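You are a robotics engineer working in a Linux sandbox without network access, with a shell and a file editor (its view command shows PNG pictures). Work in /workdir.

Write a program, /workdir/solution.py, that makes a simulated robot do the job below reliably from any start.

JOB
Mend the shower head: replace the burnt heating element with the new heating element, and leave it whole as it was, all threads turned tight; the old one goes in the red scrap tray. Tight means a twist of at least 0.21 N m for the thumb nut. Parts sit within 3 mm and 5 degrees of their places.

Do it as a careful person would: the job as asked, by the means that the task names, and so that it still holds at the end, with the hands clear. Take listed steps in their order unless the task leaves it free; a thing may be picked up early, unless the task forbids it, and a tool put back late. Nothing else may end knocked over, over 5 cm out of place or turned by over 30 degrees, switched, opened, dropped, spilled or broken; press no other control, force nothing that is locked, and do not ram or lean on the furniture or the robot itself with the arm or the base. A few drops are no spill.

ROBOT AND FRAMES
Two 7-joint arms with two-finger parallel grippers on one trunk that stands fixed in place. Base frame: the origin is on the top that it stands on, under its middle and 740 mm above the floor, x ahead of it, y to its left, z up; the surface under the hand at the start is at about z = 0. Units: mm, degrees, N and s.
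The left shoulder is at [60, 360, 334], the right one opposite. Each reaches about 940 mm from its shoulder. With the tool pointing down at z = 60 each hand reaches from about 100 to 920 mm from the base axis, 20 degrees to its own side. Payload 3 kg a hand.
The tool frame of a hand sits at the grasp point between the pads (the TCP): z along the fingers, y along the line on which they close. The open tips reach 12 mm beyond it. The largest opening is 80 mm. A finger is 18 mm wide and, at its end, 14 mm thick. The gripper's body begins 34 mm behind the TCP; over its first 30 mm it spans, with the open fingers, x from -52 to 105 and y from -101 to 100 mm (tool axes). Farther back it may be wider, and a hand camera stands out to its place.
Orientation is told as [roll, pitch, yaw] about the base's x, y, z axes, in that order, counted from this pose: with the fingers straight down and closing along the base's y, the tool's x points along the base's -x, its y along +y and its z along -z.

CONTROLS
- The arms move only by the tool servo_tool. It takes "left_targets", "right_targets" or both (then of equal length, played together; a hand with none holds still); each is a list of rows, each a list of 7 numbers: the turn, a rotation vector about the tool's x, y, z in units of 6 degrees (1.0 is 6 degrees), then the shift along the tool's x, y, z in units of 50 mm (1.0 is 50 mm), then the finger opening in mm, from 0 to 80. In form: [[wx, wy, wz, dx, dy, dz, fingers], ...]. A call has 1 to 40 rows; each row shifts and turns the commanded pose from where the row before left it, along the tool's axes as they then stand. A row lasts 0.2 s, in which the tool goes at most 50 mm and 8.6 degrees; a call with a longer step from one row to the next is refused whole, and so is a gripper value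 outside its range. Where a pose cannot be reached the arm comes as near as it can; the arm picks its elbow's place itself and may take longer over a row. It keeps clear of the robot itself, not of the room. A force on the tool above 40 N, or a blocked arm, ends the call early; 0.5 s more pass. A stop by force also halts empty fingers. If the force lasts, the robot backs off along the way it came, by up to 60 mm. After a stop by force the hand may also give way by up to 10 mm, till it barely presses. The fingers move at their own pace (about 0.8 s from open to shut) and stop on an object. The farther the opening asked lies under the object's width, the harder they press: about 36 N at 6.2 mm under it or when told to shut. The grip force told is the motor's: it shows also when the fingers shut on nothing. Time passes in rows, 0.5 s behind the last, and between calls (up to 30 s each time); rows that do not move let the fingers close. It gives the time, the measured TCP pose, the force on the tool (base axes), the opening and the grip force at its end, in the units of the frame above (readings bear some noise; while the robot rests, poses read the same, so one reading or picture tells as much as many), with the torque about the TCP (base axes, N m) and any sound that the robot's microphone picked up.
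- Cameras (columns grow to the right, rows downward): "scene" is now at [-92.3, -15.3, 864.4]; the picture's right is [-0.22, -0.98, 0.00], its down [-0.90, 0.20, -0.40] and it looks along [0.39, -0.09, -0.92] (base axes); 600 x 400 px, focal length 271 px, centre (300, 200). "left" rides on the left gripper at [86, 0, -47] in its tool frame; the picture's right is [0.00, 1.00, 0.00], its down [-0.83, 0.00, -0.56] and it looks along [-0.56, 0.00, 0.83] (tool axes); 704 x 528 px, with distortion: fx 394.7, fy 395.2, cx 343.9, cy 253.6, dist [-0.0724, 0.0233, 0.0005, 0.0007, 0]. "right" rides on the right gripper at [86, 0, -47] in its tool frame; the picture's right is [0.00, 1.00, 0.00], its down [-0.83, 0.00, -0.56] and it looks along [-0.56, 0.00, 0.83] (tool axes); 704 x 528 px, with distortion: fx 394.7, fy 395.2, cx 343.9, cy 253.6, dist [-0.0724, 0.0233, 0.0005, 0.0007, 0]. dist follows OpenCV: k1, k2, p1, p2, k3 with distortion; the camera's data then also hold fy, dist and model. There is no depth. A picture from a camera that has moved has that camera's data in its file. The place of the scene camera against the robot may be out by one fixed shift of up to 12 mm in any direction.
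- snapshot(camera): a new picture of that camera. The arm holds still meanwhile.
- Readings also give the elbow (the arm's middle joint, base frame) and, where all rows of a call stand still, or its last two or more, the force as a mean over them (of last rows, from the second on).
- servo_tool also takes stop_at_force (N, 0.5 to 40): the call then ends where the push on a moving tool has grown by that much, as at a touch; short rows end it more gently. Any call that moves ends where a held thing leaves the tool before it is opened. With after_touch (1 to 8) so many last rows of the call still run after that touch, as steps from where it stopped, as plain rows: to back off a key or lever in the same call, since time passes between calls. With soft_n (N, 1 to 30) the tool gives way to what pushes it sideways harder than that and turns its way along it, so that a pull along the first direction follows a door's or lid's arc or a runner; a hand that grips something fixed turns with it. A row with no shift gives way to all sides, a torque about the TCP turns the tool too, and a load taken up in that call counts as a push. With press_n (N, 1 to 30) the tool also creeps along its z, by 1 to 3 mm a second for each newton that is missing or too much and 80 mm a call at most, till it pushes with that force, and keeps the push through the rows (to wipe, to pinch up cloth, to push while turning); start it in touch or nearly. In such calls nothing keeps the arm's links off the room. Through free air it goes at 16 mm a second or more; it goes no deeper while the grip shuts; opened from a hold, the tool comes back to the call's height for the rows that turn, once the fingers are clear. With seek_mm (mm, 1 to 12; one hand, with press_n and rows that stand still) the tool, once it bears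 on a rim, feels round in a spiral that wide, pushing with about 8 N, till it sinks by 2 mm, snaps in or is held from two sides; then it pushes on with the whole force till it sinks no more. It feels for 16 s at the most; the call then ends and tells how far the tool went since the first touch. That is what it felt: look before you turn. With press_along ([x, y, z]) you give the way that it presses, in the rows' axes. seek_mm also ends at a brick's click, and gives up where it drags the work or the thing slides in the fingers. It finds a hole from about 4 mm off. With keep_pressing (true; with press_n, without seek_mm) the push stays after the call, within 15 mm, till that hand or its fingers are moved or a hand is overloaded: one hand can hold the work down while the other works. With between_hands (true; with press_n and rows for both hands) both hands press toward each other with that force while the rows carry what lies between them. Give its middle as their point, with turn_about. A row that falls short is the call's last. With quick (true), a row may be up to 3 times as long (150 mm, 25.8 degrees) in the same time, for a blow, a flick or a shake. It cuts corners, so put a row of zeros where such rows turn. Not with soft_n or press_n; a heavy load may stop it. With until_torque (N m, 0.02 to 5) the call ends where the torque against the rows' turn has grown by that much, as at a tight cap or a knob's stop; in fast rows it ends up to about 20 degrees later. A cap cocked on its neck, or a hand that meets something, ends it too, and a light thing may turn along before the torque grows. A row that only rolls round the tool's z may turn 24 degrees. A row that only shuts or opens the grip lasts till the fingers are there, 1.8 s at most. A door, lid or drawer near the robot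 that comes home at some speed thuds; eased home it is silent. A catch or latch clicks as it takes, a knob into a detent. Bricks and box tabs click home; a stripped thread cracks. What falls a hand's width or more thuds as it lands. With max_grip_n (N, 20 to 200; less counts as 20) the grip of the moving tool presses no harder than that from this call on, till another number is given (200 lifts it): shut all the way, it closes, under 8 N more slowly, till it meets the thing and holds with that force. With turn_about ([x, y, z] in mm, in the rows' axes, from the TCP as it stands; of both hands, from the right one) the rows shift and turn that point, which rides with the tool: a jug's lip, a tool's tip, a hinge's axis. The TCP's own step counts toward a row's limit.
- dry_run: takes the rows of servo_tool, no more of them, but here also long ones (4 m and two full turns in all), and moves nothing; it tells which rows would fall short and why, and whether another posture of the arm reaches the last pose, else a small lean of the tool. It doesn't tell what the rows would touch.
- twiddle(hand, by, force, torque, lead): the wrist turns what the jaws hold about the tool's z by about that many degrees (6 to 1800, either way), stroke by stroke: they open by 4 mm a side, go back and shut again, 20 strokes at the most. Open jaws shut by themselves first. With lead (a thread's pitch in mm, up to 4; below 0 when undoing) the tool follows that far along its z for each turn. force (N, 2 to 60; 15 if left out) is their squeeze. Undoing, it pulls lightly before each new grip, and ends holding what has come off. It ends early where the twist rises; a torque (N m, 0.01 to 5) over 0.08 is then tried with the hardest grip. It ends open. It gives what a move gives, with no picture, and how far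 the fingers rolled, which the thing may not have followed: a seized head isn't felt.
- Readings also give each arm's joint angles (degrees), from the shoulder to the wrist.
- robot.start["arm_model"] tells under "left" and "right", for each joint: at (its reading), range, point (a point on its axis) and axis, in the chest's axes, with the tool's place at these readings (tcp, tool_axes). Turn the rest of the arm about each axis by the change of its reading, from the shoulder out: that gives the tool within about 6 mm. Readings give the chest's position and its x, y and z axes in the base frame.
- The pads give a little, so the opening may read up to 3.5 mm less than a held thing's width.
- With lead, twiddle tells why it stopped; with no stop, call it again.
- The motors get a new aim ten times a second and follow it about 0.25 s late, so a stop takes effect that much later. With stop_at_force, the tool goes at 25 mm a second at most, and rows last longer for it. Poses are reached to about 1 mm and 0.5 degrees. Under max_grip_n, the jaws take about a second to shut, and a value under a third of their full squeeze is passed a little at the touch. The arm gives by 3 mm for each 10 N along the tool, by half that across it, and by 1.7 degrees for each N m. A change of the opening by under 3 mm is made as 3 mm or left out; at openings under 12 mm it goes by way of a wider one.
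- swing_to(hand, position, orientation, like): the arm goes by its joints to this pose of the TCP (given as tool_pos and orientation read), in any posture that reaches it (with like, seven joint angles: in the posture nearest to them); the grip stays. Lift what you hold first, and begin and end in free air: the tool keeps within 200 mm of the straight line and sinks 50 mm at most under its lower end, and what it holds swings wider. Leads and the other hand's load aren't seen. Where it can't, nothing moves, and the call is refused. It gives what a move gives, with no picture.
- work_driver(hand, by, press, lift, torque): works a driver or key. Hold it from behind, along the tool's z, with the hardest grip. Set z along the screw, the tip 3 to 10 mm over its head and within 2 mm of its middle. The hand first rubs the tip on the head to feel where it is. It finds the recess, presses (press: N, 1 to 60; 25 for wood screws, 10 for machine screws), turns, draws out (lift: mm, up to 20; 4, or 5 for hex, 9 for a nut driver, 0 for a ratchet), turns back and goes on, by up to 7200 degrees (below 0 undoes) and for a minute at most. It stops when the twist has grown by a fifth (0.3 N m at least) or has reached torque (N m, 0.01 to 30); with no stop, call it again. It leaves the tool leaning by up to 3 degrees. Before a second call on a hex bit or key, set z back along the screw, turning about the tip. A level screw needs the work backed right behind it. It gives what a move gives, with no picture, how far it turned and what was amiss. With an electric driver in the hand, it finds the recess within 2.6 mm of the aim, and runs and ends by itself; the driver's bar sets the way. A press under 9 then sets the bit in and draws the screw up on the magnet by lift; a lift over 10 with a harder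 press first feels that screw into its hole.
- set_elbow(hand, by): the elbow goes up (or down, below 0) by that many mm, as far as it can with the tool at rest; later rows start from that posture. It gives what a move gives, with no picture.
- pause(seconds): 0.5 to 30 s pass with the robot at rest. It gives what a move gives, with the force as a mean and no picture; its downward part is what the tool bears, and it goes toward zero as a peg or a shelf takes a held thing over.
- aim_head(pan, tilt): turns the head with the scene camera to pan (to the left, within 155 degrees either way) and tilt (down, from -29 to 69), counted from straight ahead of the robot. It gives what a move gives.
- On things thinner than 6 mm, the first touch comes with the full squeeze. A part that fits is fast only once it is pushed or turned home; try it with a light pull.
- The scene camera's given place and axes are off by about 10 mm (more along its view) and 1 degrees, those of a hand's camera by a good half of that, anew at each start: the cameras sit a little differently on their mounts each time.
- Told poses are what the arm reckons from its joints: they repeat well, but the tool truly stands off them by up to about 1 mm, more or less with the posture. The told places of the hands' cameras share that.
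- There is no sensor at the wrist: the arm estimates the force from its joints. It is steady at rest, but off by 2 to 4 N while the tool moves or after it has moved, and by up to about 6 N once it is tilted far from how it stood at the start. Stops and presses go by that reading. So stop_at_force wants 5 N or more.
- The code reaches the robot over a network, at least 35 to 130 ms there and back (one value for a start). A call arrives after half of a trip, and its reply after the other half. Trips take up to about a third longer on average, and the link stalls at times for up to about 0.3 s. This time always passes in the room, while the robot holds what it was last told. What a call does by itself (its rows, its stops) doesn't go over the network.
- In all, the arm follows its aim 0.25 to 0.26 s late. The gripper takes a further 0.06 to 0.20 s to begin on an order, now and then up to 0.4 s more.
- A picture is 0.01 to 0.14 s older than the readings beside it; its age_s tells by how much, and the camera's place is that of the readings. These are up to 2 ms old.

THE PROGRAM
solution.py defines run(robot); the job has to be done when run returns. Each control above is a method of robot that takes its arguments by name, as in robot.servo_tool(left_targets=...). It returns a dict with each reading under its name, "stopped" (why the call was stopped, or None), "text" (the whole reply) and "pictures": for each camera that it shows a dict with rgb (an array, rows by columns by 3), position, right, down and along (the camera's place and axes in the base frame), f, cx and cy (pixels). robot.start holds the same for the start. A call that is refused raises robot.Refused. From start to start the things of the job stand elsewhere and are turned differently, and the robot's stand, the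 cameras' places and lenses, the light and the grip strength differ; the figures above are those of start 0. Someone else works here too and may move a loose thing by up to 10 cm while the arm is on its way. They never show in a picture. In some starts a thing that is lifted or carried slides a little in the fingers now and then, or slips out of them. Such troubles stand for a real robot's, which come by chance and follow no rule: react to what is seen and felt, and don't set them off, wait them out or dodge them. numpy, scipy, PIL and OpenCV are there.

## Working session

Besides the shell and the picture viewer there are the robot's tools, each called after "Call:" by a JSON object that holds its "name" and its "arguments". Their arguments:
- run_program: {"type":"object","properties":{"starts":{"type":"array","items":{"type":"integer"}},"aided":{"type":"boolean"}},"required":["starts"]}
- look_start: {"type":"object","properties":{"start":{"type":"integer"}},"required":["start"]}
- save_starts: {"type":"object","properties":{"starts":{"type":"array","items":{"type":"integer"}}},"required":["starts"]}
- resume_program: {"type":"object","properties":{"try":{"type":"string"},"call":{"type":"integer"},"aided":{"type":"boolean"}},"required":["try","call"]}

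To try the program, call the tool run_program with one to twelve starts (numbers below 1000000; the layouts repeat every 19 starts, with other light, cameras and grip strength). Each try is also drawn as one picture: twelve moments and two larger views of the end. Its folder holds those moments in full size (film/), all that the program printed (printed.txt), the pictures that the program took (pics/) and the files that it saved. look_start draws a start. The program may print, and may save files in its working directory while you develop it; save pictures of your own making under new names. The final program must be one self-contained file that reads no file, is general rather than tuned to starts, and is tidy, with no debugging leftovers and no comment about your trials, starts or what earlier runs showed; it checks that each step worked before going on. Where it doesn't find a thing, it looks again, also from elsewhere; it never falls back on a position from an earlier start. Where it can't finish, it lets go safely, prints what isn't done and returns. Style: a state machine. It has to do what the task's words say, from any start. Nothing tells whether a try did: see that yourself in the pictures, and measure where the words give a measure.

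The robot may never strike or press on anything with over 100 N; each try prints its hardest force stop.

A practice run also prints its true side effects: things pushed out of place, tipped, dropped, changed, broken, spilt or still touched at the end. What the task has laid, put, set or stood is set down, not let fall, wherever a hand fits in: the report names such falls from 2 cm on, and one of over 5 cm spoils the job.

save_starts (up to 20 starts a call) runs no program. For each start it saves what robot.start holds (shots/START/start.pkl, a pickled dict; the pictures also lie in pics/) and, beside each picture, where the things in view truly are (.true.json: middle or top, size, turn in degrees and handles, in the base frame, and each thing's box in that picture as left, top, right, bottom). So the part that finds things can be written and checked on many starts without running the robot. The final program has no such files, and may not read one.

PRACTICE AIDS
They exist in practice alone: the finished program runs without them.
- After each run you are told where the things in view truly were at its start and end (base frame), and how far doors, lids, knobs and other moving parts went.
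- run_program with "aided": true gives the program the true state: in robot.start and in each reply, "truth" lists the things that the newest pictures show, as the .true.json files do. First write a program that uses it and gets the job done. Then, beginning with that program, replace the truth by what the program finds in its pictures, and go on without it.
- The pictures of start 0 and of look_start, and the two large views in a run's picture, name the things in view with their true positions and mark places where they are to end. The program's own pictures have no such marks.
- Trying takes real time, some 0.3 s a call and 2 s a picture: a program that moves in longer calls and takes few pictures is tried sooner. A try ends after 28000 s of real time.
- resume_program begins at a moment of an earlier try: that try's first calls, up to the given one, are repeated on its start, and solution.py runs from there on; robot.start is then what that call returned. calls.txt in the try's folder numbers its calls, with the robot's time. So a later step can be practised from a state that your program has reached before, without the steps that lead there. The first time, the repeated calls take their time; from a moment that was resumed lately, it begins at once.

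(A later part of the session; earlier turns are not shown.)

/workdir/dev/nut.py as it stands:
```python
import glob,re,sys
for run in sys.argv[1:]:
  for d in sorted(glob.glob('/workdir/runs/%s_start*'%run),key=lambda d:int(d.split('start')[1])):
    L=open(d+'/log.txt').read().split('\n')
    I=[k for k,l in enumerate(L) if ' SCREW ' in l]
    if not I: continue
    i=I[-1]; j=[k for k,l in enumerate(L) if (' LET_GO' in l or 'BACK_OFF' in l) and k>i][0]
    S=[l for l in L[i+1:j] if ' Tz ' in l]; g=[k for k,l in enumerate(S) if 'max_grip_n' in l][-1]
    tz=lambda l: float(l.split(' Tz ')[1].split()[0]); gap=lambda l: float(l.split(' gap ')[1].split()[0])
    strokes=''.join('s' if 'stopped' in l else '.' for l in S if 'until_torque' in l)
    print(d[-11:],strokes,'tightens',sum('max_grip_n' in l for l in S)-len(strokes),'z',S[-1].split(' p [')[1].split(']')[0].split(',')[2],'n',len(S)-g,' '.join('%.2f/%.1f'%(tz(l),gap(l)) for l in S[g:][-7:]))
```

View /workdir/view/a.png

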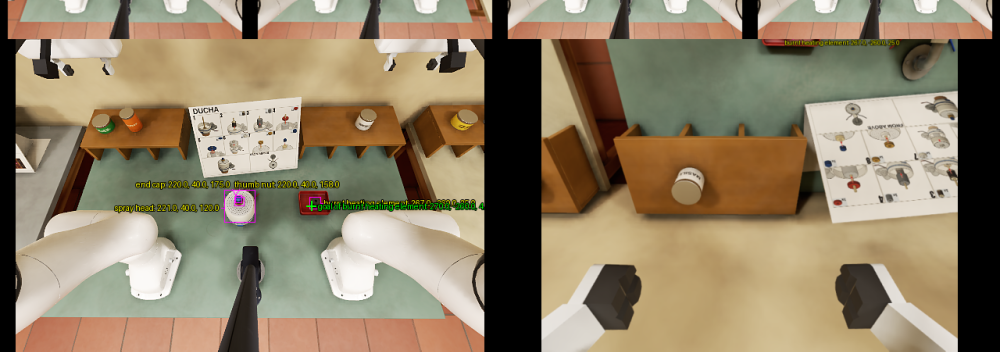

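Call:
{"name": "run_program", "arguments": {"starts": [88,89,90,91,92,93,94,95,96,97,98,99], "aided": true}}

```text
start 88: the program ran to its end; ended at 847 s after 426 calls; force stops 0; side effects: none; picture: runs/070_start88/film.png
truly, at the start (base frame, mm): heating element middle [96.0, 147.0, 21.0], turned -9.0 degrees; spray head middle [270.0, -210.0, 120.0], turned -90.0 degrees; thumb nut middle [270.0, -210.0, 158.0], turned -90.0 degrees; end cap middle [270.0, -210.0, 175.0], turned -90.0 degrees; scrap top [320.0, -510.0, 4.0], turned -90.0 degrees; shower leaflet middle [590.0, -189.0, 133.0], turned -100.0 degrees; washer tin middle [640.0, 250.0, 159.0], turned -90.0 degrees; putty tin middle [640.0, -730.0, 146.0], turned -90.0 degrees; red scrap tray middle [320.0, -510.0, 14.0], turned -90.0 degrees
truly, at the end (base frame, mm): spray head middle [270.0, -210.0, 120.0], turned -92.0 degrees; thumb nut middle [270.0, -210.0, 158.0], turned -1.0 degrees; end cap middle [270.0, -210.0, 175.0], turned -92.0 degrees; burnt heating element middle [319.0, -513.0, 25.0], turned -156.0 degrees; scrap top [320.0, -510.0, 4.0], turned -90.0 degrees
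846 The shower head is mended, and the burnt element lies in the scrap tray.

start 89: the program ran to its end; ended at 785 s after 399 calls; force stops 0; side effects: none; picture: runs/070_start89/film.png
truly, at the start (base frame, mm): heating element middle [384.0, 290.0, 21.0], turned -13.0 degrees; spray head middle [270.0, -10.0, 120.0], turned -90.0 degrees; thumb nut middle [270.0, -10.0, 158.0], turned -90.0 degrees; end cap middle [270.0, -10.0, 175.0], turned -90.0 degrees; scrap top [320.0, -310.0, 4.0], turned -90.0 degrees; shower leaflet middle [560.0, -9.0, 133.0], turned -92.0 degrees; red scrap tray middle [320.0, -310.0, 14.0], turned -90.0 degrees; putty tin middle [640.0, -530.0, 146.0], turned -90.0 degrees; washer tin middle [640.0, 450.0, 159.0], turned -90.0 degrees
truly, at the end (base frame, mm): spray head middle [270.0, -11.0, 120.0], turned -82.0 degrees; thumb nut middle [270.0, -10.0, 158.0], turned -7.0 degrees; end cap middle [270.0, -10.0, 175.0], turned -90.0 degrees; burnt heating element middle [311.0, -294.0, 25.0], turned -170.0 degrees; scrap top [320.0, -310.0, 4.0], turned -90.0 degrees
785 The shower head is mended, and the burnt element lies in the scrap tray.

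start 90: the program ran to its end; ended at 848 s after 459 calls; force stops 0; side effects: none; picture: runs/070_start90/film.png
truly, at the start (base frame, mm): heating element middle [144.0, -50.0, 21.0], turned 17.0 degrees; spray head middle [270.0, -10.0, 120.0], turned -90.0 degrees; thumb nut middle [270.0, -10.0, 158.0], turned -90.0 degrees; end cap middle [270.0, -10.0, 175.0], turned -90.0 degrees; scrap top [320.0, -310.0, 4.0], turned -90.0 degrees; shower leaflet middle [598.0, -4.0, 133.0], turned -93.0 degrees; putty tin middle [640.0, -530.0, 146.0], turned -90.0 degrees
truly, at the end (base frame, mm): spray head middle [270.0, -11.0, 120.0], turned -76.0 degrees; thumb nut middle [270.0, -10.0, 158.0], turned -25.0 degrees; end cap middle [270.0, -10.0, 175.0], turned -88.0 degrees; burnt heating element middle [318.0, -311.0, 25.0], turned -139.0 degrees; scrap top [320.0, -310.0, 4.0], turned -90.0 degrees
848 The shower head is mended, and the burnt element lies in the scrap tray.

start 91: the program ran to its end; ended at 937 s after 499 calls; force stops 0; side effects: none; picture: runs/070_start91/film.png
truly, at the start (base frame, mm): heating element middle [137.0, 157.0, 21.0], turned -158.0 degrees; spray head middle [270.0, -110.0, 120.0], turned -90.0 degrees; thumb nut middle [270.0, -110.0, 158.0], turned -90.0 degrees; end cap middle [270.0, -110.0, 175.0], turned -90.0 degrees; scrap top [320.0, -410.0, 4.0], turned -90.0 degrees; shower leaflet middle [549.0, -91.0, 133.0], turned -93.0 degrees; red scrap tray middle [320.0, -410.0, 14.0], turned -90.0 degrees; putty tin middle [640.0, -630.0, 146.0], turned -90.0 degrees
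truly, at the end (base frame, mm): spray head middle [270.0, -110.0, 120.0], turned -89.0 degrees; thumb nut middle [270.0, -110.0, 158.0], turned -16.0 degrees; end cap middle [270.0, -110.0, 175.0], turned -90.0 degrees; burnt heating element middle [311.0, -407.0, 25.0], turned -156.0 degrees; scrap top [320.0, -410.0, 4.0], turned -90.0 degrees
490 heating chamber with its seal ring: the ring has shifted
937 The shower head is mended, and the burnt element lies in the scrap tray.

start 92: the program ran to its end; ended at 829 s after 452 calls; force stops 0; side effects: none; picture: runs/070_start92/film.png
truly, at the start (base frame, mm): heating element middle [296.0, 148.0, 21.0], turned 115.0 degrees; spray head middle [220.0, -10.0, 120.0], turned -90.0 degrees; thumb nut middle [220.0, -10.0, 158.0], turned -90.0 degrees; end cap middle [220.0, -10.0, 175.0], turned -90.0 degrees; scrap top [270.0, -310.0, 4.0], turned -90.0 degrees; putty tin middle [590.0, -530.0, 146.0], turned -90.0 degrees; shower leaflet middle [575.0, -4.0, 133.0], turned -86.0 degrees
truly, at the end (base frame, mm): spray head middle [220.0, -10.0, 120.0], turned -74.0 degrees; thumb nut middle [220.0, -10.0, 158.0], turned -17.0 degrees; end cap middle [220.0, -10.0, 175.0], turned -95.0 degrees; burnt heating element middle [270.0, -306.0, 25.0], turned -11.0 degrees; scrap top [270.0, -310.0, 4.0], turned -90.0 degrees; washer tin middle [590.0, 450.0, 159.0], turned -90.0 degrees
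829 The shower head is mended, and the burnt element lies in the scrap tray.

start 93: the program ran to its end; ended at 748 s after 419 calls; force stops 0; side effects: none; picture: runs/070_start93/film.png
truly, at the start (base frame, mm): heating element middle [190.0, 199.0, 21.0], turned 161.0 degrees; spray head middle [270.0, 40.0, 120.0], turned -90.0 degrees; thumb nut middle [270.0, 40.0, 158.0], turned -90.0 degrees; end cap middle [270.0, 40.0, 175.0], turned -90.0 degrees; scrap top [320.0, -260.0, 4.0], turned -90.0 degrees; putty tin middle [640.0, -480.0, 146.0], turned -90.0 degrees; washer tin middle [640.0, 500.0, 159.0], turned -90.0 degrees; shower leaflet middle [563.0, 42.0, 133.0], turned -92.0 degrees
truly, at the end (base frame, mm): spray head middle [271.0, 40.0, 120.0], turned -86.0 degrees; thumb nut middle [270.0, 40.0, 158.0], turned 102.0 degrees; end cap middle [270.0, 40.0, 175.0], turned -169.0 degrees; burnt heating element middle [320.0, -256.0, 25.0], turned -141.0 degrees; scrap top [320.0, -260.0, 4.0], turned -90.0 degrees
748 The shower head is mended, and the burnt element lies in the scrap tray.

start 94: the program ran to its end; ended at 834 s after 421 calls; force stops 0; side effects: none; picture: runs/070_start94/film.png
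truly, at the start (base frame, mm): heating element middle [205.0, 195.0, 21.0], turned -19.0 degrees; spray head middle [270.0, -10.0, 120.0], turned -90.0 degrees; thumb nut middle [270.0, -10.0, 158.0], turned -90.0 degrees; end cap middle [270.0, -10.0, 175.0], turned -90.0 degrees; scrap top [320.0, -310.0, 4.0], turned -90.0 degrees; shower leaflet middle [556.0, 8.0, 133.0], turned -85.0 degrees; putty tin middle [640.0, -530.0, 146.0], turned -90.0 degrees; washer tin middle [640.0, 450.0, 159.0], turned -90.0 degrees
truly, at the end (base frame, mm): spray head middle [270.0, -10.0, 120.0], turned -83.0 degrees; thumb nut middle [270.0, -10.0, 158.0], turned 97.0 degrees; end cap middle [270.0, -10.0, 175.0], turned -94.0 degrees; burnt heating element middle [306.0, -317.0, 25.0], turned -147.0 degrees; scrap top [320.0, -310.0, 4.0], turned -90.0 degrees
366 burnt heating element: it slipped out of the fingers
834 The shower head is mended, and the burnt element lies in the scrap tray.

start 95: the program ran to its end; ended at 748 s after 390 calls; force stops 0; side effects: none; picture: runs/070_start95/film.png
truly, at the start (base frame, mm): heating element middle [227.0, 206.0, 21.0], turned -1.0 degrees; spray head middle [270.0, 40.0, 120.0], turned -90.0 degrees; thumb nut middle [270.0, 40.0, 158.0], turned -90.0 degrees; end cap middle [270.0, 40.0, 175.0], turned -90.0 degrees; scrap top [320.0, -260.0, 4.0], turned -90.0 degrees; putty tin middle [640.0, -480.0, 146.0], turned -90.0 degrees; washer tin middle [640.0, 500.0, 159.0], turned -90.0 degrees; shower leaflet middle [619.0, 53.0, 133.0], turned -92.0 degrees
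truly, at the end (base frame, mm): spray head middle [270.0, 39.0, 120.0], turned -89.0 degrees; thumb nut middle [270.0, 40.0, 158.0], turned 101.0 degrees; end cap middle [270.0, 40.0, 175.0], turned -90.0 degrees; burnt heating element middle [313.0, -264.0, 25.0], turned -127.0 degrees; scrap top [320.0, -260.0, 4.0], turned -90.0 degrees
748 The shower head is mended, and the burnt element lies in the scrap tray.

start 96: the program ran to its end; ended at 1435 s after 899 calls; force stops 0; side effects: none; picture: runs/070_start96/film.png
truly, at the start (base frame, mm): heating element middle [209.0, 197.0, 21.0], turned 29.0 degrees; spray head middle [270.0, 90.0, 120.0], turned -90.0 degrees; thumb nut middle [270.0, 90.0, 158.0], turned -90.0 degrees; end cap middle [270.0, 90.0, 175.0], turned -90.0 degrees; scrap top [320.0, -210.0, 4.0], turned -90.0 degrees; putty tin middle [640.0, -430.0, 146.0], turned -90.0 degrees
truly, at the end (base frame, mm): heating chamber middle [270.0, 89.0, 86.0], turned -86.0 degrees; filter screen middle [271.0, 90.0, 126.0], turned -93.0 degrees; spray head middle [270.0, 91.0, 120.0], turned -93.0 degrees; thumb nut middle [270.0, 90.0, 158.0], turned -84.0 degrees; end cap middle [270.0, 90.0, 175.0], turned -105.0 degrees; burnt heating element middle [312.0, -199.0, 25.0], turned -98.0 degrees; scrap top [320.0, -210.0, 4.0], turned -90.0 degrees
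623 spray head: it is not where it was put
785 spray head: it is not where it was put
879 spray head: it is not where it was
1054 spray head: it is not where it was put
1178 spray head: it is not where it was put
1434 The shower head is mended, and the burnt element lies in the scrap tray.

start 97: the program ran to its end; ended at 977 s after 509 calls; force stops 1, the hardest at 40 N; side effects: none; picture: runs/070_start97/film.png
truly, at the start (base frame, mm): heating element middle [328.0, 359.0, 21.0], turned -144.0 degrees; spray head middle [220.0, 40.0, 120.0], turned -90.0 degrees; thumb nut middle [220.0, 40.0, 158.0], turned -90.0 degrees; end cap middle [220.0, 40.0, 175.0], turned -90.0 degrees; scrap top [270.0, -260.0, 4.0], turned -90.0 degrees; washer tin middle [590.0, 500.0, 159.0], turned -90.0 degrees; grease tin middle [590.0, 630.0, 139.0], turned -90.0 degrees; putty tin middle [590.0, -480.0, 146.0], turned -90.0 degrees; shower leaflet middle [501.0, 31.0, 133.0], turned -88.0 degrees
truly, at the end (base frame, mm): spray head middle [219.0, 40.0, 120.0], turned -90.0 degrees; thumb nut middle [220.0, 40.0, 158.0], turned 1.0 degrees; end cap middle [220.0, 40.0, 175.0], turned -85.0 degrees; burnt heating element middle [266.0, -264.0, 25.0], turned 27.0 degrees; scrap top [270.0, -260.0, 4.0], turned -90.0 degrees
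499 heating chamber with its seal ring: the ring has shifted
521 heating chamber with its seal ring: it is not where it was put
977 The shower head is mended, and the burnt element lies in the scrap tray.

start 98: the program ran to its end; ended at 973 s after 523 calls; force stops 0; side effects: none; picture: runs/070_start98/film.png
truly, at the start (base frame, mm): heating element middle [384.0, 307.0, 21.0], turned 61.0 degrees; spray head middle [220.0, 40.0, 120.0], turned -90.0 degrees; thumb nut middle [220.0, 40.0, 158.0], turned -90.0 degrees; end cap middle [220.0, 40.0, 175.0], turned -90.0 degrees; scrap top [270.0, -260.0, 4.0], turned -90.0 degrees; washer tin middle [590.0, 500.0, 159.0], turned -90.0 degrees; putty tin middle [590.0, -480.0, 146.0], turned -90.0 degrees; shower leaflet middle [517.0, 11.0, 133.0], turned -84.0 degrees
truly, at the end (base frame, mm): spray head middle [220.0, 39.0, 120.0], turned -87.0 degrees; thumb nut middle [220.0, 40.0, 158.0], turned -7.0 degrees; end cap middle [220.0, 40.0, 175.0], turned -89.0 degrees; burnt heating element middle [266.0, -254.0, 25.0], turned -103.0 degrees; scrap top [270.0, -260.0, 4.0], turned -90.0 degrees
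480 heating chamber with its seal ring: the ring has shifted
534 seal ring: the fingers shut to 30 mm
973 The shower head is mended, and the burnt element lies in the scrap tray.

start 99: the program ran to its end; ended at 889 s after 509 calls; force stops 0; side effects: none; picture: runs/070_start99/film.png
truly, at the start (base frame, mm): heating element middle [170.0, 170.0, 21.0], turned 4.0 degrees; spray head middle [270.0, 40.0, 120.0], turned -90.0 degrees; thumb nut middle [270.0, 40.0, 158.0], turned -90.0 degrees; end cap middle [270.0, 40.0, 175.0], turned -90.0 degrees; scrap top [320.0, -260.0, 4.0], turned -90.0 degrees; washer tin middle [640.0, 500.0, 159.0], turned -90.0 degrees; shower leaflet middle [596.0, 24.0, 133.0], turned -79.0 degrees; grease tin middle [640.0, 630.0, 139.0], turned -90.0 degrees
truly, at the end (base frame, mm): spray head middle [270.0, 39.0, 120.0], turned -89.0 degrees; thumb nut middle [270.0, 40.0, 158.0], turned 100.0 degrees; end cap middle [270.0, 40.0, 175.0], turned -71.0 degrees; burnt heating element middle [313.0, -261.0, 25.0], turned -129.0 degrees; scrap top [320.0, -260.0, 4.0], turned -90.0 degrees
326 heating chamber with its seal ring: it slipped out of the fingers
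889 The shower head is mended, and the burnt element lies in the scrap tray.
```

```bash
cd /workdir; python dev/audit.py 070; python dev/nut.py 070
```

```text
070_start88 62/0 (off 1.3) 62/0 ring109/0 118/0 88/0 Tz0.19 152/0 snap 166/0
070_start89 62/0 (off 2.1) 62/0 ring109/0 118/0 88/0 Tz0.30 152/0 snap 166/0
070_start90 62/0 (off 1.0) 62/0 ring109/0 118/0 88/0 Tz0.42 152/0 snap 166/0
070_start91 62/0 (off 3.2) 0/0 ring47/0 62/0 109/0 118/0 88/0 Tz0.29 152/0 snap 166/0 
       heating chamber with its seal ring: the ring has shifted 490.1  [CHECK_RING] at [269.9, -109.1, 227.2] ->  [270.0, 61.0, 24.0] foot 0.0 tilt 0
070_start92 62/0 (off 1.3) 62/0 ring109/0 118/0 88/0 Tz0.04 152/0 snap 166/0
070_start93 62/0 (off 1.0) 62/0 ring109/0 118/0 88/0 Tz0.24 152/0 snap 166/0
070_start94 62/0 (off 0.4) 62/0 ring109/0 118/0 88/0 Tz0.44 152/0 snap 166/0 
       burnt heating element: it slipped out of the fingers 365.6  [CARRY] at [269.6, -10.7, 168.6] ->  [271.0, -10.0, 83.0] foot 62.0 tilt 0
070_start95 62/0 (off 0.4) 62/0 ring109/0 118/0 88/0 Tz0.57 152/0 snap 166/0
070_start96 62/0 (off 1.1) 62/0 ring109/0 118/0 88/0 88/0 88/0 88/0 Tz0.29 152/0 snap 166/0 
       spray head: it is not where it was put 622.9  [LET_GO] at [269.9, 89.3, 227.6] ->  [270.0, 89.0, 120.0] foot 88.0 tilt 0 
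       spray head: it is not where it was put 785.1  [LET_GO] at [269.2, 90.2, 227.5] ->  [270.0, 89.0, 120.0] foot 88.0 tilt 0 
       spray head: it is not where it was 879.1  [APPROACH] at [270.2, 90.3, 226.6] ->  [270.0, 89.0, 120.0] foot 88.0 tilt 0 
       spray head: it is not where it was put1053.9  [LET_GO] at [268.8, 90.1, 227.1] ->  [270.0, 90.0, 120.0] foot 88.0 tilt 0 
       spray head: it is not where it was put1177.5  [LET_GO] at [430.6, 218.7, 138.3] ->  [432.0, 219.0, 32.0] foot 0.0 tilt 0
070_start97 62/0 (off 8.5) 0/0 ring47/0 62/0 109/0 118/0 88/0 Tz0.42 152/0 snap 166/0 
       heating chamber with its seal ring: the ring has shifted 499.0  [CHECK_RING] at [220.4, 39.6, 226.5] ->  [209.0, 261.0, 24.0] foot 0.0 tilt 0 
       heating chamber with its seal ring: it is not where it was  520.8  [LET_GO] at [210.3, 260.5, 112.7] ->  [216.0, 272.0, 52.0] foot 47.0 tilt 0
070_start98 62/0 (off 3.4) 0/0 ring47/0 62/0 109/0 118/0 88/0 Tz0.61 152/0 snap 166/0 
       heating chamber with its seal ring: the ring has shifted 480.0  [CHECK_RING] at [219.2, 39.9, 227.7] ->  [189.0, 240.0, 24.0] foot 0.0 tilt 0 
       seal ring: the fingers shut to 30 mm 534.3  [GRASP] at [187.8, 238.6, 64.1] ->  [183.0, 238.0, 52.0] foot 47.0 tilt 0
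070_start99 62/0 (off 0.8) 62/0 ring109/0 118/0 88/0 Tz0.18 152/0 snap 166/0 
       heating chamber with its seal ring: it slipped out of the f 326.4  [CARRY] at [270.2, 39.5, 178.9] ->  [269.0, 40.0, 86.0] foot 62.0 tilt 0
070_start88 ........s tightens 1 z  167.2 n 4 -0.06/29.2 0.38/29.6 0.20/30.3 0.19/30.6
070_start89 ........s tightens 1 z  166.6 n 4 0.03/29.3 0.26/29.7 0.45/30.1 0.30/30.6
070_start90 ......s.s tightens 2 z  167.0 n 10 0.13/30.4 0.07/30.0 -0.06/29.2 0.60/29.2 0.61/29.6 0.59/30.0 0.42/30.8
070_start91 ........s tightens 1 z  166.8 n 10 0.07/30.5 -0.05/30.2 -0.25/29.5 0.21/29.2 0.40/29.5 0.48/30.0 0.29/30.5
070_start92 ........s tightens 1 z  167.1 n 10 -0.18/30.1 -0.33/29.4 0.16/29.4 0.40/29.4 0.42/30.1 0.25/30.4 0.04/30.8
070_start93 .......ss tightens 2 z  167.6 n 4 0.05/29.3 0.25/29.7 0.40/30.1 0.24/30.7
070_start94 ........s tightens 1 z  167.4 n 5 0.13/29.3 0.36/29.3 0.51/29.9 0.29/30.4 0.44/30.7
070_start95 ........s tightens 1 z  166.7 n 5 0.14/29.2 0.58/29.5 0.54/29.9 0.47/30.2 0.57/31.0
070_start96 ........s tightens 1 z  167.2 n 17 -0.07/30.0 -0.15/29.4 0.22/29.4 0.40/29.7 0.34/30.0 0.28/30.5 0.29/30.8
070_start97 ........s tightens 1 z  167.1 n 5 0.19/29.4 0.44/29.4 0.54/30.1 0.57/30.4 0.42/30.8
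070_start98 ........s tightens 1 z  167.3 n 7 0.11/30.2 0.07/30.0 0.03/29.3 0.59/29.3 0.59/29.8 0.61/30.2 0.61/30.7
070_start99 ........s tightens 1 z  167.4 n 5 -0.19/29.2 0.35/29.3 0.21/29.9 0.04/30.4 0.18/30.7
```

```bash
cd /workdir; for s in 068_start78 068_start79 070_start91 070_start97 070_start98 070_start89; do echo == $s; awk '/move heating chamber with its seal ring ROD/{f=1} f&&/(BACK_OFF|FIT )/{exit} f' runs/$s/log.txt | grep -v -E "snap my|GRASP|APPROACH|saf|stop_at|CHECK_RING|PRINT" | sed -e 's/heating chamber with its seal ring/core/; s/  */ /g; s/, /,/g; s/| [^T]*TRUE/TRUE/' | cut -c1-150; done
```

```text
== 068_start78
 488.8 #263 move core ROD right [ 170.5 -160.6 37. ] [47. -5.] -> [221.3 40.5 99. ] [ 47. -20.] cost 405 cpu 0.1
 493.9 #264 r 19 p [170.2,-159.9,112.5] o [0.2,47.2,56.0] F [0.0,2.6,1.3] Tz 0.11 gap 63.8 
 493.9 #265 best ts seal ring [ 170.3 -161. 28. ] lean 0 1.10 TRUE [169.0,-161.0,24.0] foot 0.0 tilt 0
 502.3 #268 r 1 {'max_grip_n': 200} p [171.2,-159.5,38.2] o [0.2,47.1,56.0] F [0.1,0.7,3.0] Tz 0.13 gap 46.2 
 502.3 #268 CARRY core
 504.1 #269 r 6 p [170.1,-159.0,50.0] o [0.2,47.1,56.0] F [-0.2,1.9,-1.5] Tz -0.16 gap 46.2 
 506.8 #270 r 11 p [170.2,-159.9,228.4] o [0.2,47.1,56.0] F [0.2,0.7,-0.1] Tz -0.05 gap 46.0 
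 509.0 #271 r 8 p [220.2,41.0,227.8] o [0.4,47.0,48.4] F [-0.2,0.0,-0.3] Tz -0.04 gap 46.0 
 509.0 #272 best seal ring [220.8 38.4 240. ] lean 0 1.10 TRUE [219.0,38.0,241.0] foot 236.0 tilt 0
== 068_start79
 459.0 #255 move core ROD left [ 309.7 -101.6 37. ] [ 47. -25.] -> [221.1 39.5 99. ] [47. 15.] cost 340 cpu 0.1
 465.2 #256 l 24 p [309.7,-101.4,112.3] o [0.1,47.0,-86.5] F [-0.6,-0.7,0.1] Tz 0.19 gap 64.0 
 465.2 #257 best ts seal ring [ 309.8 -101.3 28. ] lean 0 1.14 TRUE [309.0,-101.0,24.0] foot 0.0 tilt 0
 473.7 #260 l 1 {'max_grip_n': 200} p [309.7,-101.5,37.1] o [0.1,46.9,-86.5] F [-0.5,-0.8,1.5] Tz 0.15 gap 45.5 
 473.7 #260 CARRY core
 475.5 #261 l 6 p [309.7,-101.8,49.0] o [0.1,46.9,-86.5] F [-1.0,-0.5,-0.7] Tz -0.01 gap 45.5 
 478.3 #262 l 11 p [309.4,-101.6,227.6] o [0.1,47.0,-86.6] F [0.1,-1.6,-0.1] Tz 0.38 gap 45.5 
 480.3 #263 l 7 p [221.2,39.1,226.7] o [0.3,47.0,-48.1] F [0.9,-0.6,0.4] Tz 0.04 gap 45.5 
 480.3 #264 best seal ring [217.4 38.9 240.1] lean 0 1.07 TRUE [216.0,39.0,241.0] foot 237.0 tilt 0
== 070_start91
 469.2 #259 move core ROD right [268.7 60.9 37. ] [47. 0.] -> [ 269.5 -109.4 99. ] [47. -5.] cost 173 cpu 0.1
 474.8 #260 r 22 p [268.3,61.2,112.1] o [0.0,46.9,63.6] F [-0.7,3.2,-1.6] Tz 0.2 gap 64.0 
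 474.8 #261 best ts seal ring [268.6 60.8 28. ] lean 0 1.11 TRUE [269.0,60.0,24.0] foot 0.0 tilt 0
 483.3 #264 r 1 {'max_grip_n': 200} p [268.3,61.0,37.0] o [0.0,46.9,63.6] F [-1.4,2.0,1.0] Tz 0.19 gap 46.2 
 483.3 #264 CARRY core
 485.1 #265 r 6 p [268.6,60.6,48.9] o [0.0,46.9,63.6] F [-0.5,2.0,-1.4] Tz 0.08 gap 46.2 
 487.9 #266 r 11 p [268.5,60.3,227.7] o [0.0,46.9,63.6] F [-0.1,1.7,-1.7] Tz 0.15 gap 46.2 
 490.1 #267 r 8 p [269.9,-109.1,227.2] o [-0.1,47.2,45.1] F [0.4,0.3,-1.7] Tz 0.14 gap 46.2 
 490.1 #268 best seal ring [ 266.8 -108.5 240.8] lean 0 0.91 TRUE [267.0,-110.0,242.0] foot 237.0 tilt 0
== 070_start97
 475.8 #243 move core ROD right [211.6 258.6 37. ] [ 47. -105.] -> [220.4 39.2 99. ] [ 47. -20.] cost 294 cpu 0.1
 483.0 #244 r 30 p [212.6,260.8,114.6] o [0.2,47.2,-28.7] F [1.4,-0.9,2.5] Tz 0.41 gap 64.0 
 483.0 #245 best ts seal ring [211.6 258.1 28. ] lean 0 1.12 TRUE [210.0,260.0,24.0] foot 0.0 tilt 0
 491.4 #248 r 1 {'max_grip_n': 200} p [211.7,259.0,37.4] o [0.1,47.2,-28.8] F [-0.1,-1.5,3.5] Tz 0.3 gap 45.8 
 491.4 #248 CARRY core
 493.2 #249 r 6 p [211.9,259.2,49.0] o [0.1,47.2,-28.8] F [1.4,-0.6,0.6] Tz 0.18 gap 45.8 
 496.0 #250 r 11 p [211.9,258.6,227.6] o [0.1,47.2,-28.8] F [0.9,0.0,1.8] Tz 0.12 gap 45.8 
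 499.0 #251 r 12 p [220.4,39.6,226.5] o [0.5,47.1,48.2] F [1.2,1.0,2.8] Tz 0.11 gap 45.8 
 499.0 #252 best seal ring [213.5 44.5 240.7] lean 0 1.09 TRUE [213.0,45.0,241.0] foot 236.0 tilt 2
== 070_start98
 457.8 #241 move core ROD right [191.2 241. 37. ] [ 47. -70.] -> [221. 40.4 99. ] [ 47. -20.] cost 256 cpu 0.1
 464.9 #242 r 29 p [191.0,241.2,111.5] o [0.0,47.0,7.7] F [2.0,3.5,2.9] Tz 0.59 gap 63.6 
 464.9 #243 best ts seal ring [191.2 241.1 28. ] lean 0 1.12 TRUE [190.0,241.0,24.0] foot 0.0 tilt 0
 473.2 #246 r 1 {'max_grip_n': 200} p [190.9,241.1,37.5] o [0.0,47.0,7.8] F [2.4,2.8,-0.9] Tz 0.46 gap 46.3 
 473.2 #246 CARRY core
 475.0 #247 r 6 p [190.9,241.4,49.0] o [0.0,47.0,7.7] F [1.2,2.9,-2.8] Tz 0.44 gap 46.3 
 477.8 #248 r 11 p [191.3,241.1,227.6] o [0.1,47.0,7.8] F [0.0,3.9,-2.0] Tz 0.64 gap 46.3 
 480.0 #249 r 8 p [219.2,39.9,227.7] o [0.2,47.0,48.2] F [-0.1,3.4,0.1] Tz 0.49 gap 46.3 
 480.0 #250 best seal ring [219. 36.5 241.3] lean 0 0.98 TRUE [218.0,36.0,242.0] foot 237.0 tilt 0
== 070_start89
 459.6 #238 move core ROD right [189.9 141.3 37. ] [ 47. -30.] -> [270.1 -8.5 99. ] [ 47. -15.] cost 196 cpu 0.1
 466.0 #239 r 26 p [189.6,141.0,111.9] o [-0.1,47.2,45.5] F [0.5,1.4,-0.8] Tz 0.09 gap 64.0 
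 466.0 #240 best ts seal ring [189.7 141.2 28. ] lean 0 1.07 TRUE [190.0,139.0,24.0] foot 0.0 tilt 0
 474.2 #243 r 1 {'max_grip_n': 200} p [190.0,141.6,37.3] o [0.0,47.1,45.5] F [0.3,2.6,-0.4] Tz 0.21 gap 46.2 
 474.2 #243 CARRY core
 476.0 #244 r 6 p [190.1,141.5,49.2] o [0.0,47.1,45.5] F [0.5,1.6,-0.8] Tz 0.05 gap 46.2 
 478.8 #245 r 11 p [190.2,141.3,227.4] o [0.0,47.1,45.6] F [0.2,2.1,-0.9] Tz 0.09 gap 46.2 
 481.0 #246 r 8 p [270.1,-8.6,227.0] o [0.0,47.2,43.9] F [0.1,0.8,-2.3] Tz -0.04 gap 46.2 
 481.0 #247 best seal ring [269.6 -6.6 240. ] lean 0 1.13 TRUE [269.0,-9.0,242.0] foot 237.0 tilt 0
```

```bash
cd /workdir; grep -E "best +spray" runs/070_start96/log.txt | sed -e 's/  */ /g; s/, /,/g' | cut -c1-170; echo; dev/lg 070 98 497 560 170 | grep -v -E "swing|dry" | head -32; echo; dev/lg 070 97 498 522 220 | head -16
```

```text
 274.0 #145 best spray head [ 451.3 -341.1 32. ] lean 0 0.75 | [ 450.2 -342.1 32. ] lean 180 0.40 TRUE [452.0,-340.0,32.0] foot 0.0 tilt 0
 591.0 #350 best spray head [ 452.2 -340.1 32. ] lean 0 0.77 | [ 435.2 -357.4 56. ] lean 90 0.44 TRUE [452.0,-340.0,32.0] foot 0.0 tilt 0
 622.9 #362 best spray head [269.7 88.7 119.3] lean 0 0.54 | [269.8 88.8 125.8] lean 0 0.24 TRUE [270.0,89.0,120.0] foot 88.0 tilt 0
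 633.1 #370 best spray head [270.6 88.7 120. ] lean 0 0.46 | [268.7 86.4 128.5] lean 1 0.42 TRUE [270.0,89.0,120.0] foot 88.0 tilt 0
 636.7 #373 best spray head [270.6 88.7 120. ] lean 0 0.46 | [268.7 86.4 128.5] lean 1 0.42 TRUE [270.0,89.0,120.0] foot 88.0 tilt 0
 636.7 #373 best spray head [270.6 88.7 120. ] lean 0 0.46 | [268.7 86.4 128.5] lean 1 0.42 TRUE [270.0,89.0,120.0] foot 88.0 tilt 0
 639.6 #376 best spray head [270.6 88.7 120. ] lean 0 0.46 | [268.6 86.2 131.3] lean 0 0.44 TRUE [270.0,89.0,120.0] foot 88.0 tilt 0
 648.2 #384 best spray head [270.6 88.7 120. ] lean 0 0.46 | [268.6 86.2 131.3] lean 0 0.44 TRUE [270.0,89.0,120.0] foot 88.0 tilt 0
 657.0 #391 best spray head [270.6 88.7 120. ] lean 0 0.46 | [268.6 86.2 131.3] lean 0 0.44 TRUE [270.0,89.0,120.0] foot 88.0 tilt 0
 666.4 #397 best spray head [270.6 88.7 120. ] lean 0 0.46 | [268.6 86.2 131.3] lean 0 0.44 TRUE [270.0,89.0,120.0] foot 88.0 tilt 0
 668.6 #401 best spray head [269.7 87.9 119.8] lean 0 0.64 | [268.6 86.2 131.3] lean 0 0.44 TRUE [270.0,89.0,120.0] foot 88.0 tilt 0
 678.2 #408 best spray head [269.7 87.9 119.8] lean 0 0.64 | [268.6 86.2 131.3] lean 0 0.44 TRUE [270.0,89.0,120.0] foot 88.0 tilt 0
 685.6 #414 best spray head [269.7 87.9 119.8] lean 0 0.64 | [268.6 86.2 131.3] lean 0 0.44 TRUE [270.0,89.0,120.0] foot 88.0 tilt 0
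 688.2 #417 best spray head [269.7 87.9 119.8] lean 0 0.64 | [268.6 86.2 131.3] lean 0 0.44 TRUE [270.0,89.0,120.0] foot 88.0 tilt 0
 695.6 #423 best spray head [270.7 89.7 119.8] lean 0 0.82 | [270.8 89.5 125.1] lean 1 0.59 TRUE [270.0,89.0,120.0] foot 88.0 tilt 0
 698.9 #426 best spray head [270.7 89.7 119.8] lean 0 0.82 | [270.8 89.5 125.1] lean 1 0.59 TRUE [270.0,89.0,120.0] foot 88.0 tilt 0
 701.6 #429 best spray head [270.7 89.7 119.8] lean 0 0.82 | [270.8 89.5 125.1] lean 1 0.59 TRUE [270.0,89.0,120.0] foot 88.0 tilt 0
 701.6 #429 best spray head [270.7 89.7 119.8] lean 0 0.82 | [270.8 89.5 125.1] lean 1 0.59 TRUE [270.0,89.0,120.0] foot 88.0 tilt 0
 710.7 #435 best spray head [270.1 88.6 119.8] lean 0 0.79 | [270.2 88.6 125.9] lean 0 0.51 TRUE [270.0,89.0,120.0] foot 88.0 tilt 0
 740.1 #447 best spray head [430.1 219.7 32. ] lean 0 0.73 | [437.2 196.9 56. ] lean 90 0.34 TRUE [431.0,220.0,32.0] foot 0.0 tilt 0
 754.4 #456 best spray head [430. 219.6 32. ] lean 0 0.78 | [430. 219.7 32. ] lean 180 0.45 TRUE [431.0,220.0,32.0] foot 0.0 tilt 0
 785.1 #468 best spray head [269.7 88.6 119.4] lean 0 0.61 | [269.8 88.5 125.1] lean 0 0.31 TRUE [270.0,89.0,120.0] foot 88.0 tilt 0
 795.5 #476 best spray head [268.6 86.4 128.3] lean 1 0.77 | [269.7 89. 120.5] lean 0 0.77 TRUE [270.0,89.0,120.0] foot 88.0 tilt 0
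 799.0 #479 best spray head [268.6 86.4 128.3] lean 1 0.77 | [269.7 89. 120.5] lean 0 0.77 TRUE [270.0,89.0,120.0] foot 88.0 tilt 0
 803.4 #485 best spray head [268.6 86.4 128.3] lean 1 0.77 | [269.7 89. 120.5] lean 0 0.77 TRUE [270.0,89.0,120.0] foot 88.0 tilt 0
 808.0 #488 best spray head [268.6 86.4 128.3] lean 1 0.77 | [269.7 89. 120.5] lean 0 0.77 TRUE [270.0,89.0,120.0] foot 88.0 tilt 0
 816.7 #496 best spray head [268.6 86.4 128.3] lean 1 0.77 | [269.7 89. 120.5] lean 0 0.77 TRUE [270.0,89.0,120.0] foot 88.0 tilt 0
 825.7 #503 best spray head [268.6 86.4 128.3] lean 1 0.77 | [269.7 89. 120.5] lean 0 0.77 TRUE [270.0,89.0,120.0] foot 88.0 tilt 0
 835.0 #509 best spray head [268.6 86.4 128.3] lean 1 0.77 | [269.7 89. 120.5] lean 0 0.77 TRUE [270.0,89.0,120.0] foot 88.0 tilt 0
 837.3 #513 best spray head [268.6 86.4 128.3] lean 1 0.77 | [269.7 89. 120.5] lean 0 0.77 TRUE [270.0,89.0,120.0] foot 88.0 tilt 0
 846.8 #520 best spray head [268.6 86.4 128.3] lean 1 0.77 | [269.7 89. 120.5] lean 0 0.77 TRUE [270.0,89.0,120.0] foot 88.0 tilt 0
 854.1 #526 best spray head [268.6 86.4 128.3] lean 1 0.77 | [269.7 89. 120.5] lean 0 0.77 TRUE [270.0,89.0,120.0] foot 88.0 tilt 0
 856.8 #529 best spray head [268.6 86.4 128.3] lean 1 0.77 | [269.7 89. 120.5] lean 0 0.77 TRUE [270.0,89.0,120.0] foot 88.0 tilt 0
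 864.2 #535 best spray head [270.5 89.5 119.7] lean 0 0.82 | [268.6 86.4 128.3] lean 1 0.77 TRUE [270.0,89.0,120.0] foot 88.0 tilt 0
 867.5 #538 best spray head [270.5 89.5 119.7] lean 0 0.82 | [268.6 86.4 128.3] lean 1 0.77 TRUE [270.0,89.0,120.0] foot 88.0 tilt 0
 870.4 #541 best spray head [270.5 89.5 119.7] lean 0 0.82 | [268.6 86.4 128.3] lean 1 0.77 TRUE [270.0,89.0,120.0] foot 88.0 tilt 0
 870.4 #541 best spray head [270.5 89.5 119.7] lean 0 0.82 | [268.6 86.4 128.3] lean 1 0.77 TRUE [270.0,89.0,120.0] foot 88.0 tilt 0
 879.1 #547 best spray head [269.8 88.6 119.7] lean 0 0.46 | [269.8 88.8 128.9] lean 0 0.17 TRUE [270.0,89.0,120.0] foot 88.0 tilt 0
 889.2 #555 best spray head [268.7 86.5 128.6] lean 1 0.46 | [270.3 89. 120.1] lean 0 0.46 TRUE [270.0,89.0,120.0] foot 88.0 tilt 0
 893.0 #558 best spray head [268.7 86.5 128.6] lean 1 0.46 | [270.3 89. 120.1] lean 0 0.46 TRUE [270.0,89.0,120.0] foot 88.0 tilt 0
 897.3 #564 best spray head [268.7 86.5 128.6] lean 1 0.46 | [270.3 89. 120.1] lean 0 0.46 TRUE [270.0,89.0,120.0] foot 88.0 tilt 0
 901.8 #567 best spray head [268.7 86.5 128.6] lean 1 0.46 | [270.3 89. 120.1] lean 0 0.46 TRUE [270.0,89.0,120.0] foot 88.0 tilt 0
 910.4 #575 best spray head [268.7 86.5 128.6] lean 1 0.46 | [270.3 89. 120.1] lean 0 0.46 TRUE [270.0,89.0,120.0] foot 88.0 tilt 0
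 919.2 #582 best spray head [268.7 86.5 128.6] lean 1 0.46 | [270.3 89. 120.1] lean 0 0.46 TRUE [270.0,89.0,120.0] foot 88.0 tilt 0
 928.7 #588 best spray head [268.7 86.5 128.6] lean 1 0.46 | [270.3 89. 120.1] lean 0 0.46 TRUE [270.0,89.0,120.0] foot 88.0 tilt 0
 931.0 #592 best spray head [269.7 87.7 120.1] lean 0 0.65 | [268.7 86.5 128.6] lean 1 0.46 TRUE [270.0,89.0,120.0] foot 88.0 tilt 0
 940.6 #599 best spray head [269.7 87.7 120.1] lean 0 0.65 | [268.7 86.5 128.6] lean 1 0.46 TRUE [270.0,89.0,120.0] foot 88.0 tilt 0
 948.0 #605 best spray head [269.7 87.7 120.1] lean 0 0.65 | [268.7 86.5 128.6] lean 1 0.46 TRUE [270.0,89.0,120.0] foot 88.0 tilt 0
 950.6 #608 best spray head [269.7 87.7 120.1] lean 0 0.65 | [268.7 86.5 128.6] lean 1 0.46 TRUE [270.0,89.0,120.0] foot 88.0 tilt 0
 958.0 #614 best spray head [270.8 89.7 119.6] lean 0 0.84 | [270.8 89.5 124.9] lean 1 0.59 TRUE [270.0,89.0,120.0] foot 88.0 tilt 0
 961.4 #617 best spray head [270.8 89.7 119.6] lean 0 0.84 | [270.8 89.5 124.9] lean 1 0.59 TRUE [270.0,89.0,120.0] foot 88.0 tilt 0
 964.3 #620 best spray head [270.8 89.7 119.6] lean 0 0.84 | [270.8 89.5 124.9] lean 1 0.59 TRUE [270.0,89.0,120.0] foot 88.0 tilt 0
 964.3 #620 best spray head [270.8 89.7 119.6] lean 0 0.84 | [270.8 89.5 124.9] lean 1 0.59 TRUE [270.0,89.0,120.0] foot 88.0 tilt 0
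 973.1 #626 best spray head [269.8 88.8 119.6] lean 0 0.80 | [270. 89. 129.6] lean 1 0.52 TRUE [270.0,89.0,120.0] foot 88.0 tilt 0
1002.2 #638 best spray head [430.5 220.9 32. ] lean 0 0.62 | [431.2 218.5 56. ] lean 90 0.28 TRUE [431.0,221.0,32.0] foot 0.0 tilt 0
1016.5 #647 best spray head [430.9 220.7 32. ] lean 0 0.77 | [437.4 198.1 56. ] lean 90 0.36 TRUE [431.0,221.0,32.0] foot 0.0 tilt 0
1053.9 #662 best spray head [269.8 89.6 120. ] lean 0 0.50 | [269.7 87.2 122.9] lean 1 0.35 TRUE [270.0,90.0,120.0] foot 88.0 tilt 0
1064.1 #670 best spray head [270.5 89.7 119.1] lean 0 0.38 | [268.5 86.7 137.1] lean 1 0.30 TRUE [270.0,90.0,120.0] foot 88.0 tilt 0
1067.6 #673 best spray head [270.5 89.7 119.1] lean 0 0.38 | [268.5 86.7 137.1] lean 1 0.30 TRUE [270.0,90.0,120.0] foot 88.0 tilt 0
1072.0 #679 best spray head [270.5 89.7 119.1] lean 0 0.38 | [268.5 86.7 137.1] lean 1 0.30 TRUE [270.0,90.0,120.0] foot 88.0 tilt 0
1076.5 #682 best spray head [268.3 86.2 130.3] lean 2 0.74 | [270.6 89.8 120. ] lean 0 0.70 TRUE [270.0,90.0,120.0] foot 88.0 tilt 0
1085.1 #690 best spray head [268.3 86.2 130.3] lean 2 0.74 | [270.6 89.8 120. ] lean 0 0.70 TRUE [270.0,90.0,120.0] foot 88.0 tilt 0
1093.9 #697 best spray head [268.3 86.2 130.3] lean 2 0.74 | [270.6 89.8 120. ] lean 0 0.70 TRUE [270.0,90.0,120.0] foot 88.0 tilt 0
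1103.4 #703 best spray head [268.3 86.2 130.3] lean 2 0.74 | [270.6 89.8 120. ] lean 0 0.70 TRUE [270.0,90.0,120.0] foot 88.0 tilt 0
1105.6 #707 best spray head [268.3 86.2 130.3] lean 2 0.74 | [270.6 89.8 120. ] lean 0 0.70 TRUE [270.0,90.0,120.0] foot 88.0 tilt 0
1115.2 #714 best spray head [268.3 86.2 130.3] lean 2 0.74 | [270.6 89.8 120. ] lean 0 0.70 TRUE [270.0,90.0,120.0] foot 88.0 tilt 0
1122.5 #720 best spray head [268.3 86.2 130.3] lean 2 0.74 | [270.6 89.8 120. ] lean 0 0.70 TRUE [270.0,90.0,120.0] foot 88.0 tilt 0
1125.2 #723 best spray head [268.3 86.2 130.3] lean 2 0.74 | [270.6 89.8 120. ] lean 0 0.70 TRUE [270.0,90.0,120.0] foot 88.0 tilt 0
1132.6 #729 best spray head [270.6 90.4 119.5] lean 0 0.82 | [268.3 86.2 130.3] lean 2 0.74 TRUE [270.0,90.0,120.0] foot 88.0 tilt 0
1135.8 #732 best spray head [270.6 90.4 119.5] lean 0 0.82 | [268.3 86.2 130.3] lean 2 0.74 TRUE [270.0,90.0,120.0] foot 88.0 tilt 0
1138.5 #735 best spray head [270.6 90.4 119.5] lean 0 0.82 | [268.3 86.2 130.3] lean 2 0.74 TRUE [270.0,90.0,120.0] foot 88.0 tilt 0
1138.5 #735 best spray head [270.6 90.4 119.5] lean 0 0.82 | [268.3 86.2 130.3] lean 2 0.74 TRUE [270.0,90.0,120.0] foot 88.0 tilt 0
1147.9 #741 best spray head [269.8 89.7 119.5] lean 0 0.67 | [269.6 87.2 122.9] lean 1 0.48 TRUE [270.0,90.0,120.0] foot 88.0 tilt 0
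1177.5 #753 best spray head [431.4 219.2 32. ] lean 0 0.40 | [500.5 195.6 56. ] lean 90 0.15 TRUE [432.0,219.0,32.0] foot 0.0 tilt 0
1188.7 #763 best spray head [431.5 219. 32. ] lean 0 0.97 | [411.5 231.8 56. ] lean 90 0.47 TRUE [432.0,219.0,32.0] foot 0.0 tilt 0
1188.7 #763 best spray head [431.5 219. 32. ] lean 0 0.97 | [411.5 231.8 56. ] lean 90 0.47 TRUE [432.0,219.0,32.0] foot 0.0 tilt 0
1199.3 #769 best spray head [431.4 219.5 32. ] lean 0 0.79 | [420.5 216.9 32. ] lean 180 0.41 TRUE [432.0,219.0,32.0] foot 0.0 tilt 0
1235.5 #784 best spray head [269.7 89.7 120. ] lean 0 0.79 | [268.7 87.3 122.8] lean 1 0.59 TRUE [270.0,91.0,120.0] foot 88.0 tilt 0

 498.3 #257 r 14 {'saf': 6.0} p [190.2,239.7,37.6] o [-0.3,46.8,2.7] F [2.2,1.7,1.0] Tz 0.37 gap 46.3 
 498.3 #257 LET_GO core
 499.3 #258 r 1 p [190.2,239.6,37.5] o [-0.3,46.8,2.7] F [1.8,1.8,0.3] Tz 0.38 gap 64.3 
 501.1 #259 r 6 p [189.6,240.2,112.6] o [-0.2,46.8,2.7] F [1.3,3.3,-2.2] Tz 0.28 gap 64.3 
 501.1 #260 best ts seal ring [187.1 238.6 28. ] lean 0 0.81 | [189.7 240.5 28. ] lean 180 0.78 TRUE [189.0,240.0,24.0] foot 0.0 tilt 0
 501.1 #260 LOOK_ROUND core
 503.7 #262 r 5 p [189.8,240.2,225.0] o [-0.1,47.0,2.7] F [3.8,3.1,-0.7] Tz 0.42 gap 64.3 
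 509.0 #264 r 23 p [380.1,-359.0,540.4] o [0.1,-0.1,-0.2] F [2.4,0.8,0.6] Tz 0.14 gap 79.9 
 509.8 #266 CHOOSE 
 509.8 #281 move seal ring BENCH right [187.1 238.6 63.5] [ 32. -65.] -> [310. 360. 16.5] [ 32. -135.] cost 802 cpu 8.4
 509.8 #281 APPROACH seal ring
 526.5 #282 r 28 p [186.9,238.5,138.3] o [0.0,32.1,13.0] F [1.8,2.8,0.8] Tz 0.37 gap 55.0 
 526.5 #283 best seal ring [187.2 238.3 51.5] lean 0 1.24 | [183.9 239. 66. ] lean 90 0.64 TRUE [187.0,238.0,52.0] foot 47.0 tilt 0
 526.5 #283 GRASP seal ring
 530.8 #284 r 17 {'saf': 10} p [187.1,238.2,74.1] o [0.0,32.1,13.0] F [1.1,2.9,4.1] Tz 0.41 gap 55.0 
 532.6 #285 r 6 {'saf': 10} p [187.8,238.6,64.2] o [0.0,32.0,13.0] F [0.8,2.5,2.2] Tz 0.41 gap 55.0 
 534.3 #286 r 1 {'max_grip_n': 200} p [187.8,238.6,64.1] o [0.0,32.0,12.9] F [0.8,2.5,2.3] Tz 0.42 gap 29.8 
 534.3 #286 PRINT seal ring: the fingers shut to 30 mm
 534.3 #286 BACK_OFF seal ring
 535.3 #287 r 1 p [187.8,238.6,64.1] o [0.0,32.0,13.0] F [0.8,2.5,2.2] Tz 0.41 gap 54.7 
 535.3 #287 LOOK_ROUND seal ring
 537.2 #289 r 6 p [187.2,238.2,226.2] o [0.0,32.0,12.9] F [1.8,4.1,-0.5] Tz 0.53 gap 54.7 
 542.5 #291 r 23 p [379.4,-359.9,540.9] o [0.2,0.1,0.0] F [3.5,2.3,-0.2] Tz 0.13 gap 79.7 
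 543.3 #293 CHOOSE 
 543.3 #293 SEARCH 
 548.6 #297 r 20 p [187.3,118.3,249.7] o [-0.3,29.9,75.1] F [1.4,1.5,1.1] Tz 0.25 gap 79.7 
 548.6 #298 best seal ring [183.9 238.4 51.5] lean 0 1.23 | [184.4 235. 66. ] lean 90 0.74 TRUE [183.0,238.0,52.0] foot 47.0 tilt 0
 548.6 #298 best seal ring [183.9 238.4 51.5] lean 0 1.23 | [184.4 235. 66. ] lean 90 0.74 TRUE [183.0,238.0,52.0] foot 47.0 tilt 0
 548.6 #298 CHOOSE 
 553.6 #300 r 19 p [380.1,-360.5,539.5] o [0.2,-0.1,0.1] F [1.0,3.1,-2.1] Tz 0.03 gap 79.7 
 554.4 #320 move seal ring BENCH right [183.9 238.4 63.5] [ 32. -80.] -> [310. 360. 16.5] [ 32. -135.] cost 812 cpu 8.5
 554.4 #320 APPROACH seal ring

 499.0 #251 r 12 p [220.4,39.6,226.5] o [0.5,47.1,48.2] F [1.2,1.0,2.8] Tz 0.11 gap 45.8 
 499.0 #251 CHECK_RING core
 499.0 #252 best seal ring [213.5 44.5 240.7] lean 0 1.09 | [213.6 44.6 232.7] lean 0 0.76 TRUE [213.0,45.0,241.0] foot 236.0 tilt 2
 499.0 #252 PRINT core: the ring has shifted
 499.0 #252 BACK_OFF core
 499.0 #253 CARRY core
 501.3 #254 r 6 p [220.1,39.8,238.2] o [0.5,47.1,48.2] F [1.2,-0.2,1.0] Tz 0.0 gap 45.8 
 502.3 #255 r 2 p [220.0,39.8,238.1] o [0.5,47.1,48.2] F [1.3,-0.4,0.9] Tz -0.02 gap 45.8 
 505.3 #256 r 12 p [210.0,259.6,227.5] o [0.3,47.3,-28.4] F [0.2,-1.3,2.3] Tz 0.11 gap 45.8 
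 505.3 #256 SET_DOWN core
 513.9 #257 r 40 {'saf': 8} p [210.2,260.9,68.4] o [0.3,47.3,-28.3] F [0.7,-1.6,1.0] Tz 0.0 gap 45.8 
 515.3 #258 r 4 {'saf': 8} p [210.2,260.5,53.0] o [0.3,47.3,-28.3] F [0.7,0.1,2.1] Tz 0.33 gap 45.8 
 518.0 #259 r 14 {'saf': 6.0} p [211.0,260.6,37.4] o [0.3,47.3,-28.3] F [-0.1,-0.7,2.8] Tz 0.05 gap 45.8 
 518.0 #259 LET_GO core
 519.0 #260 r 1 p [210.9,260.6,37.4] o [0.3,47.3,-28.3] F [-0.3,-0.6,2.6] Tz 0.04 gap 63.7 
 520.8 #261 r 6 p [210.3,260.5,112.7] o [0.3,47.2,-28.3] F [-0.1,0.0,0.3] Tz 0.1 gap 63.7 
```

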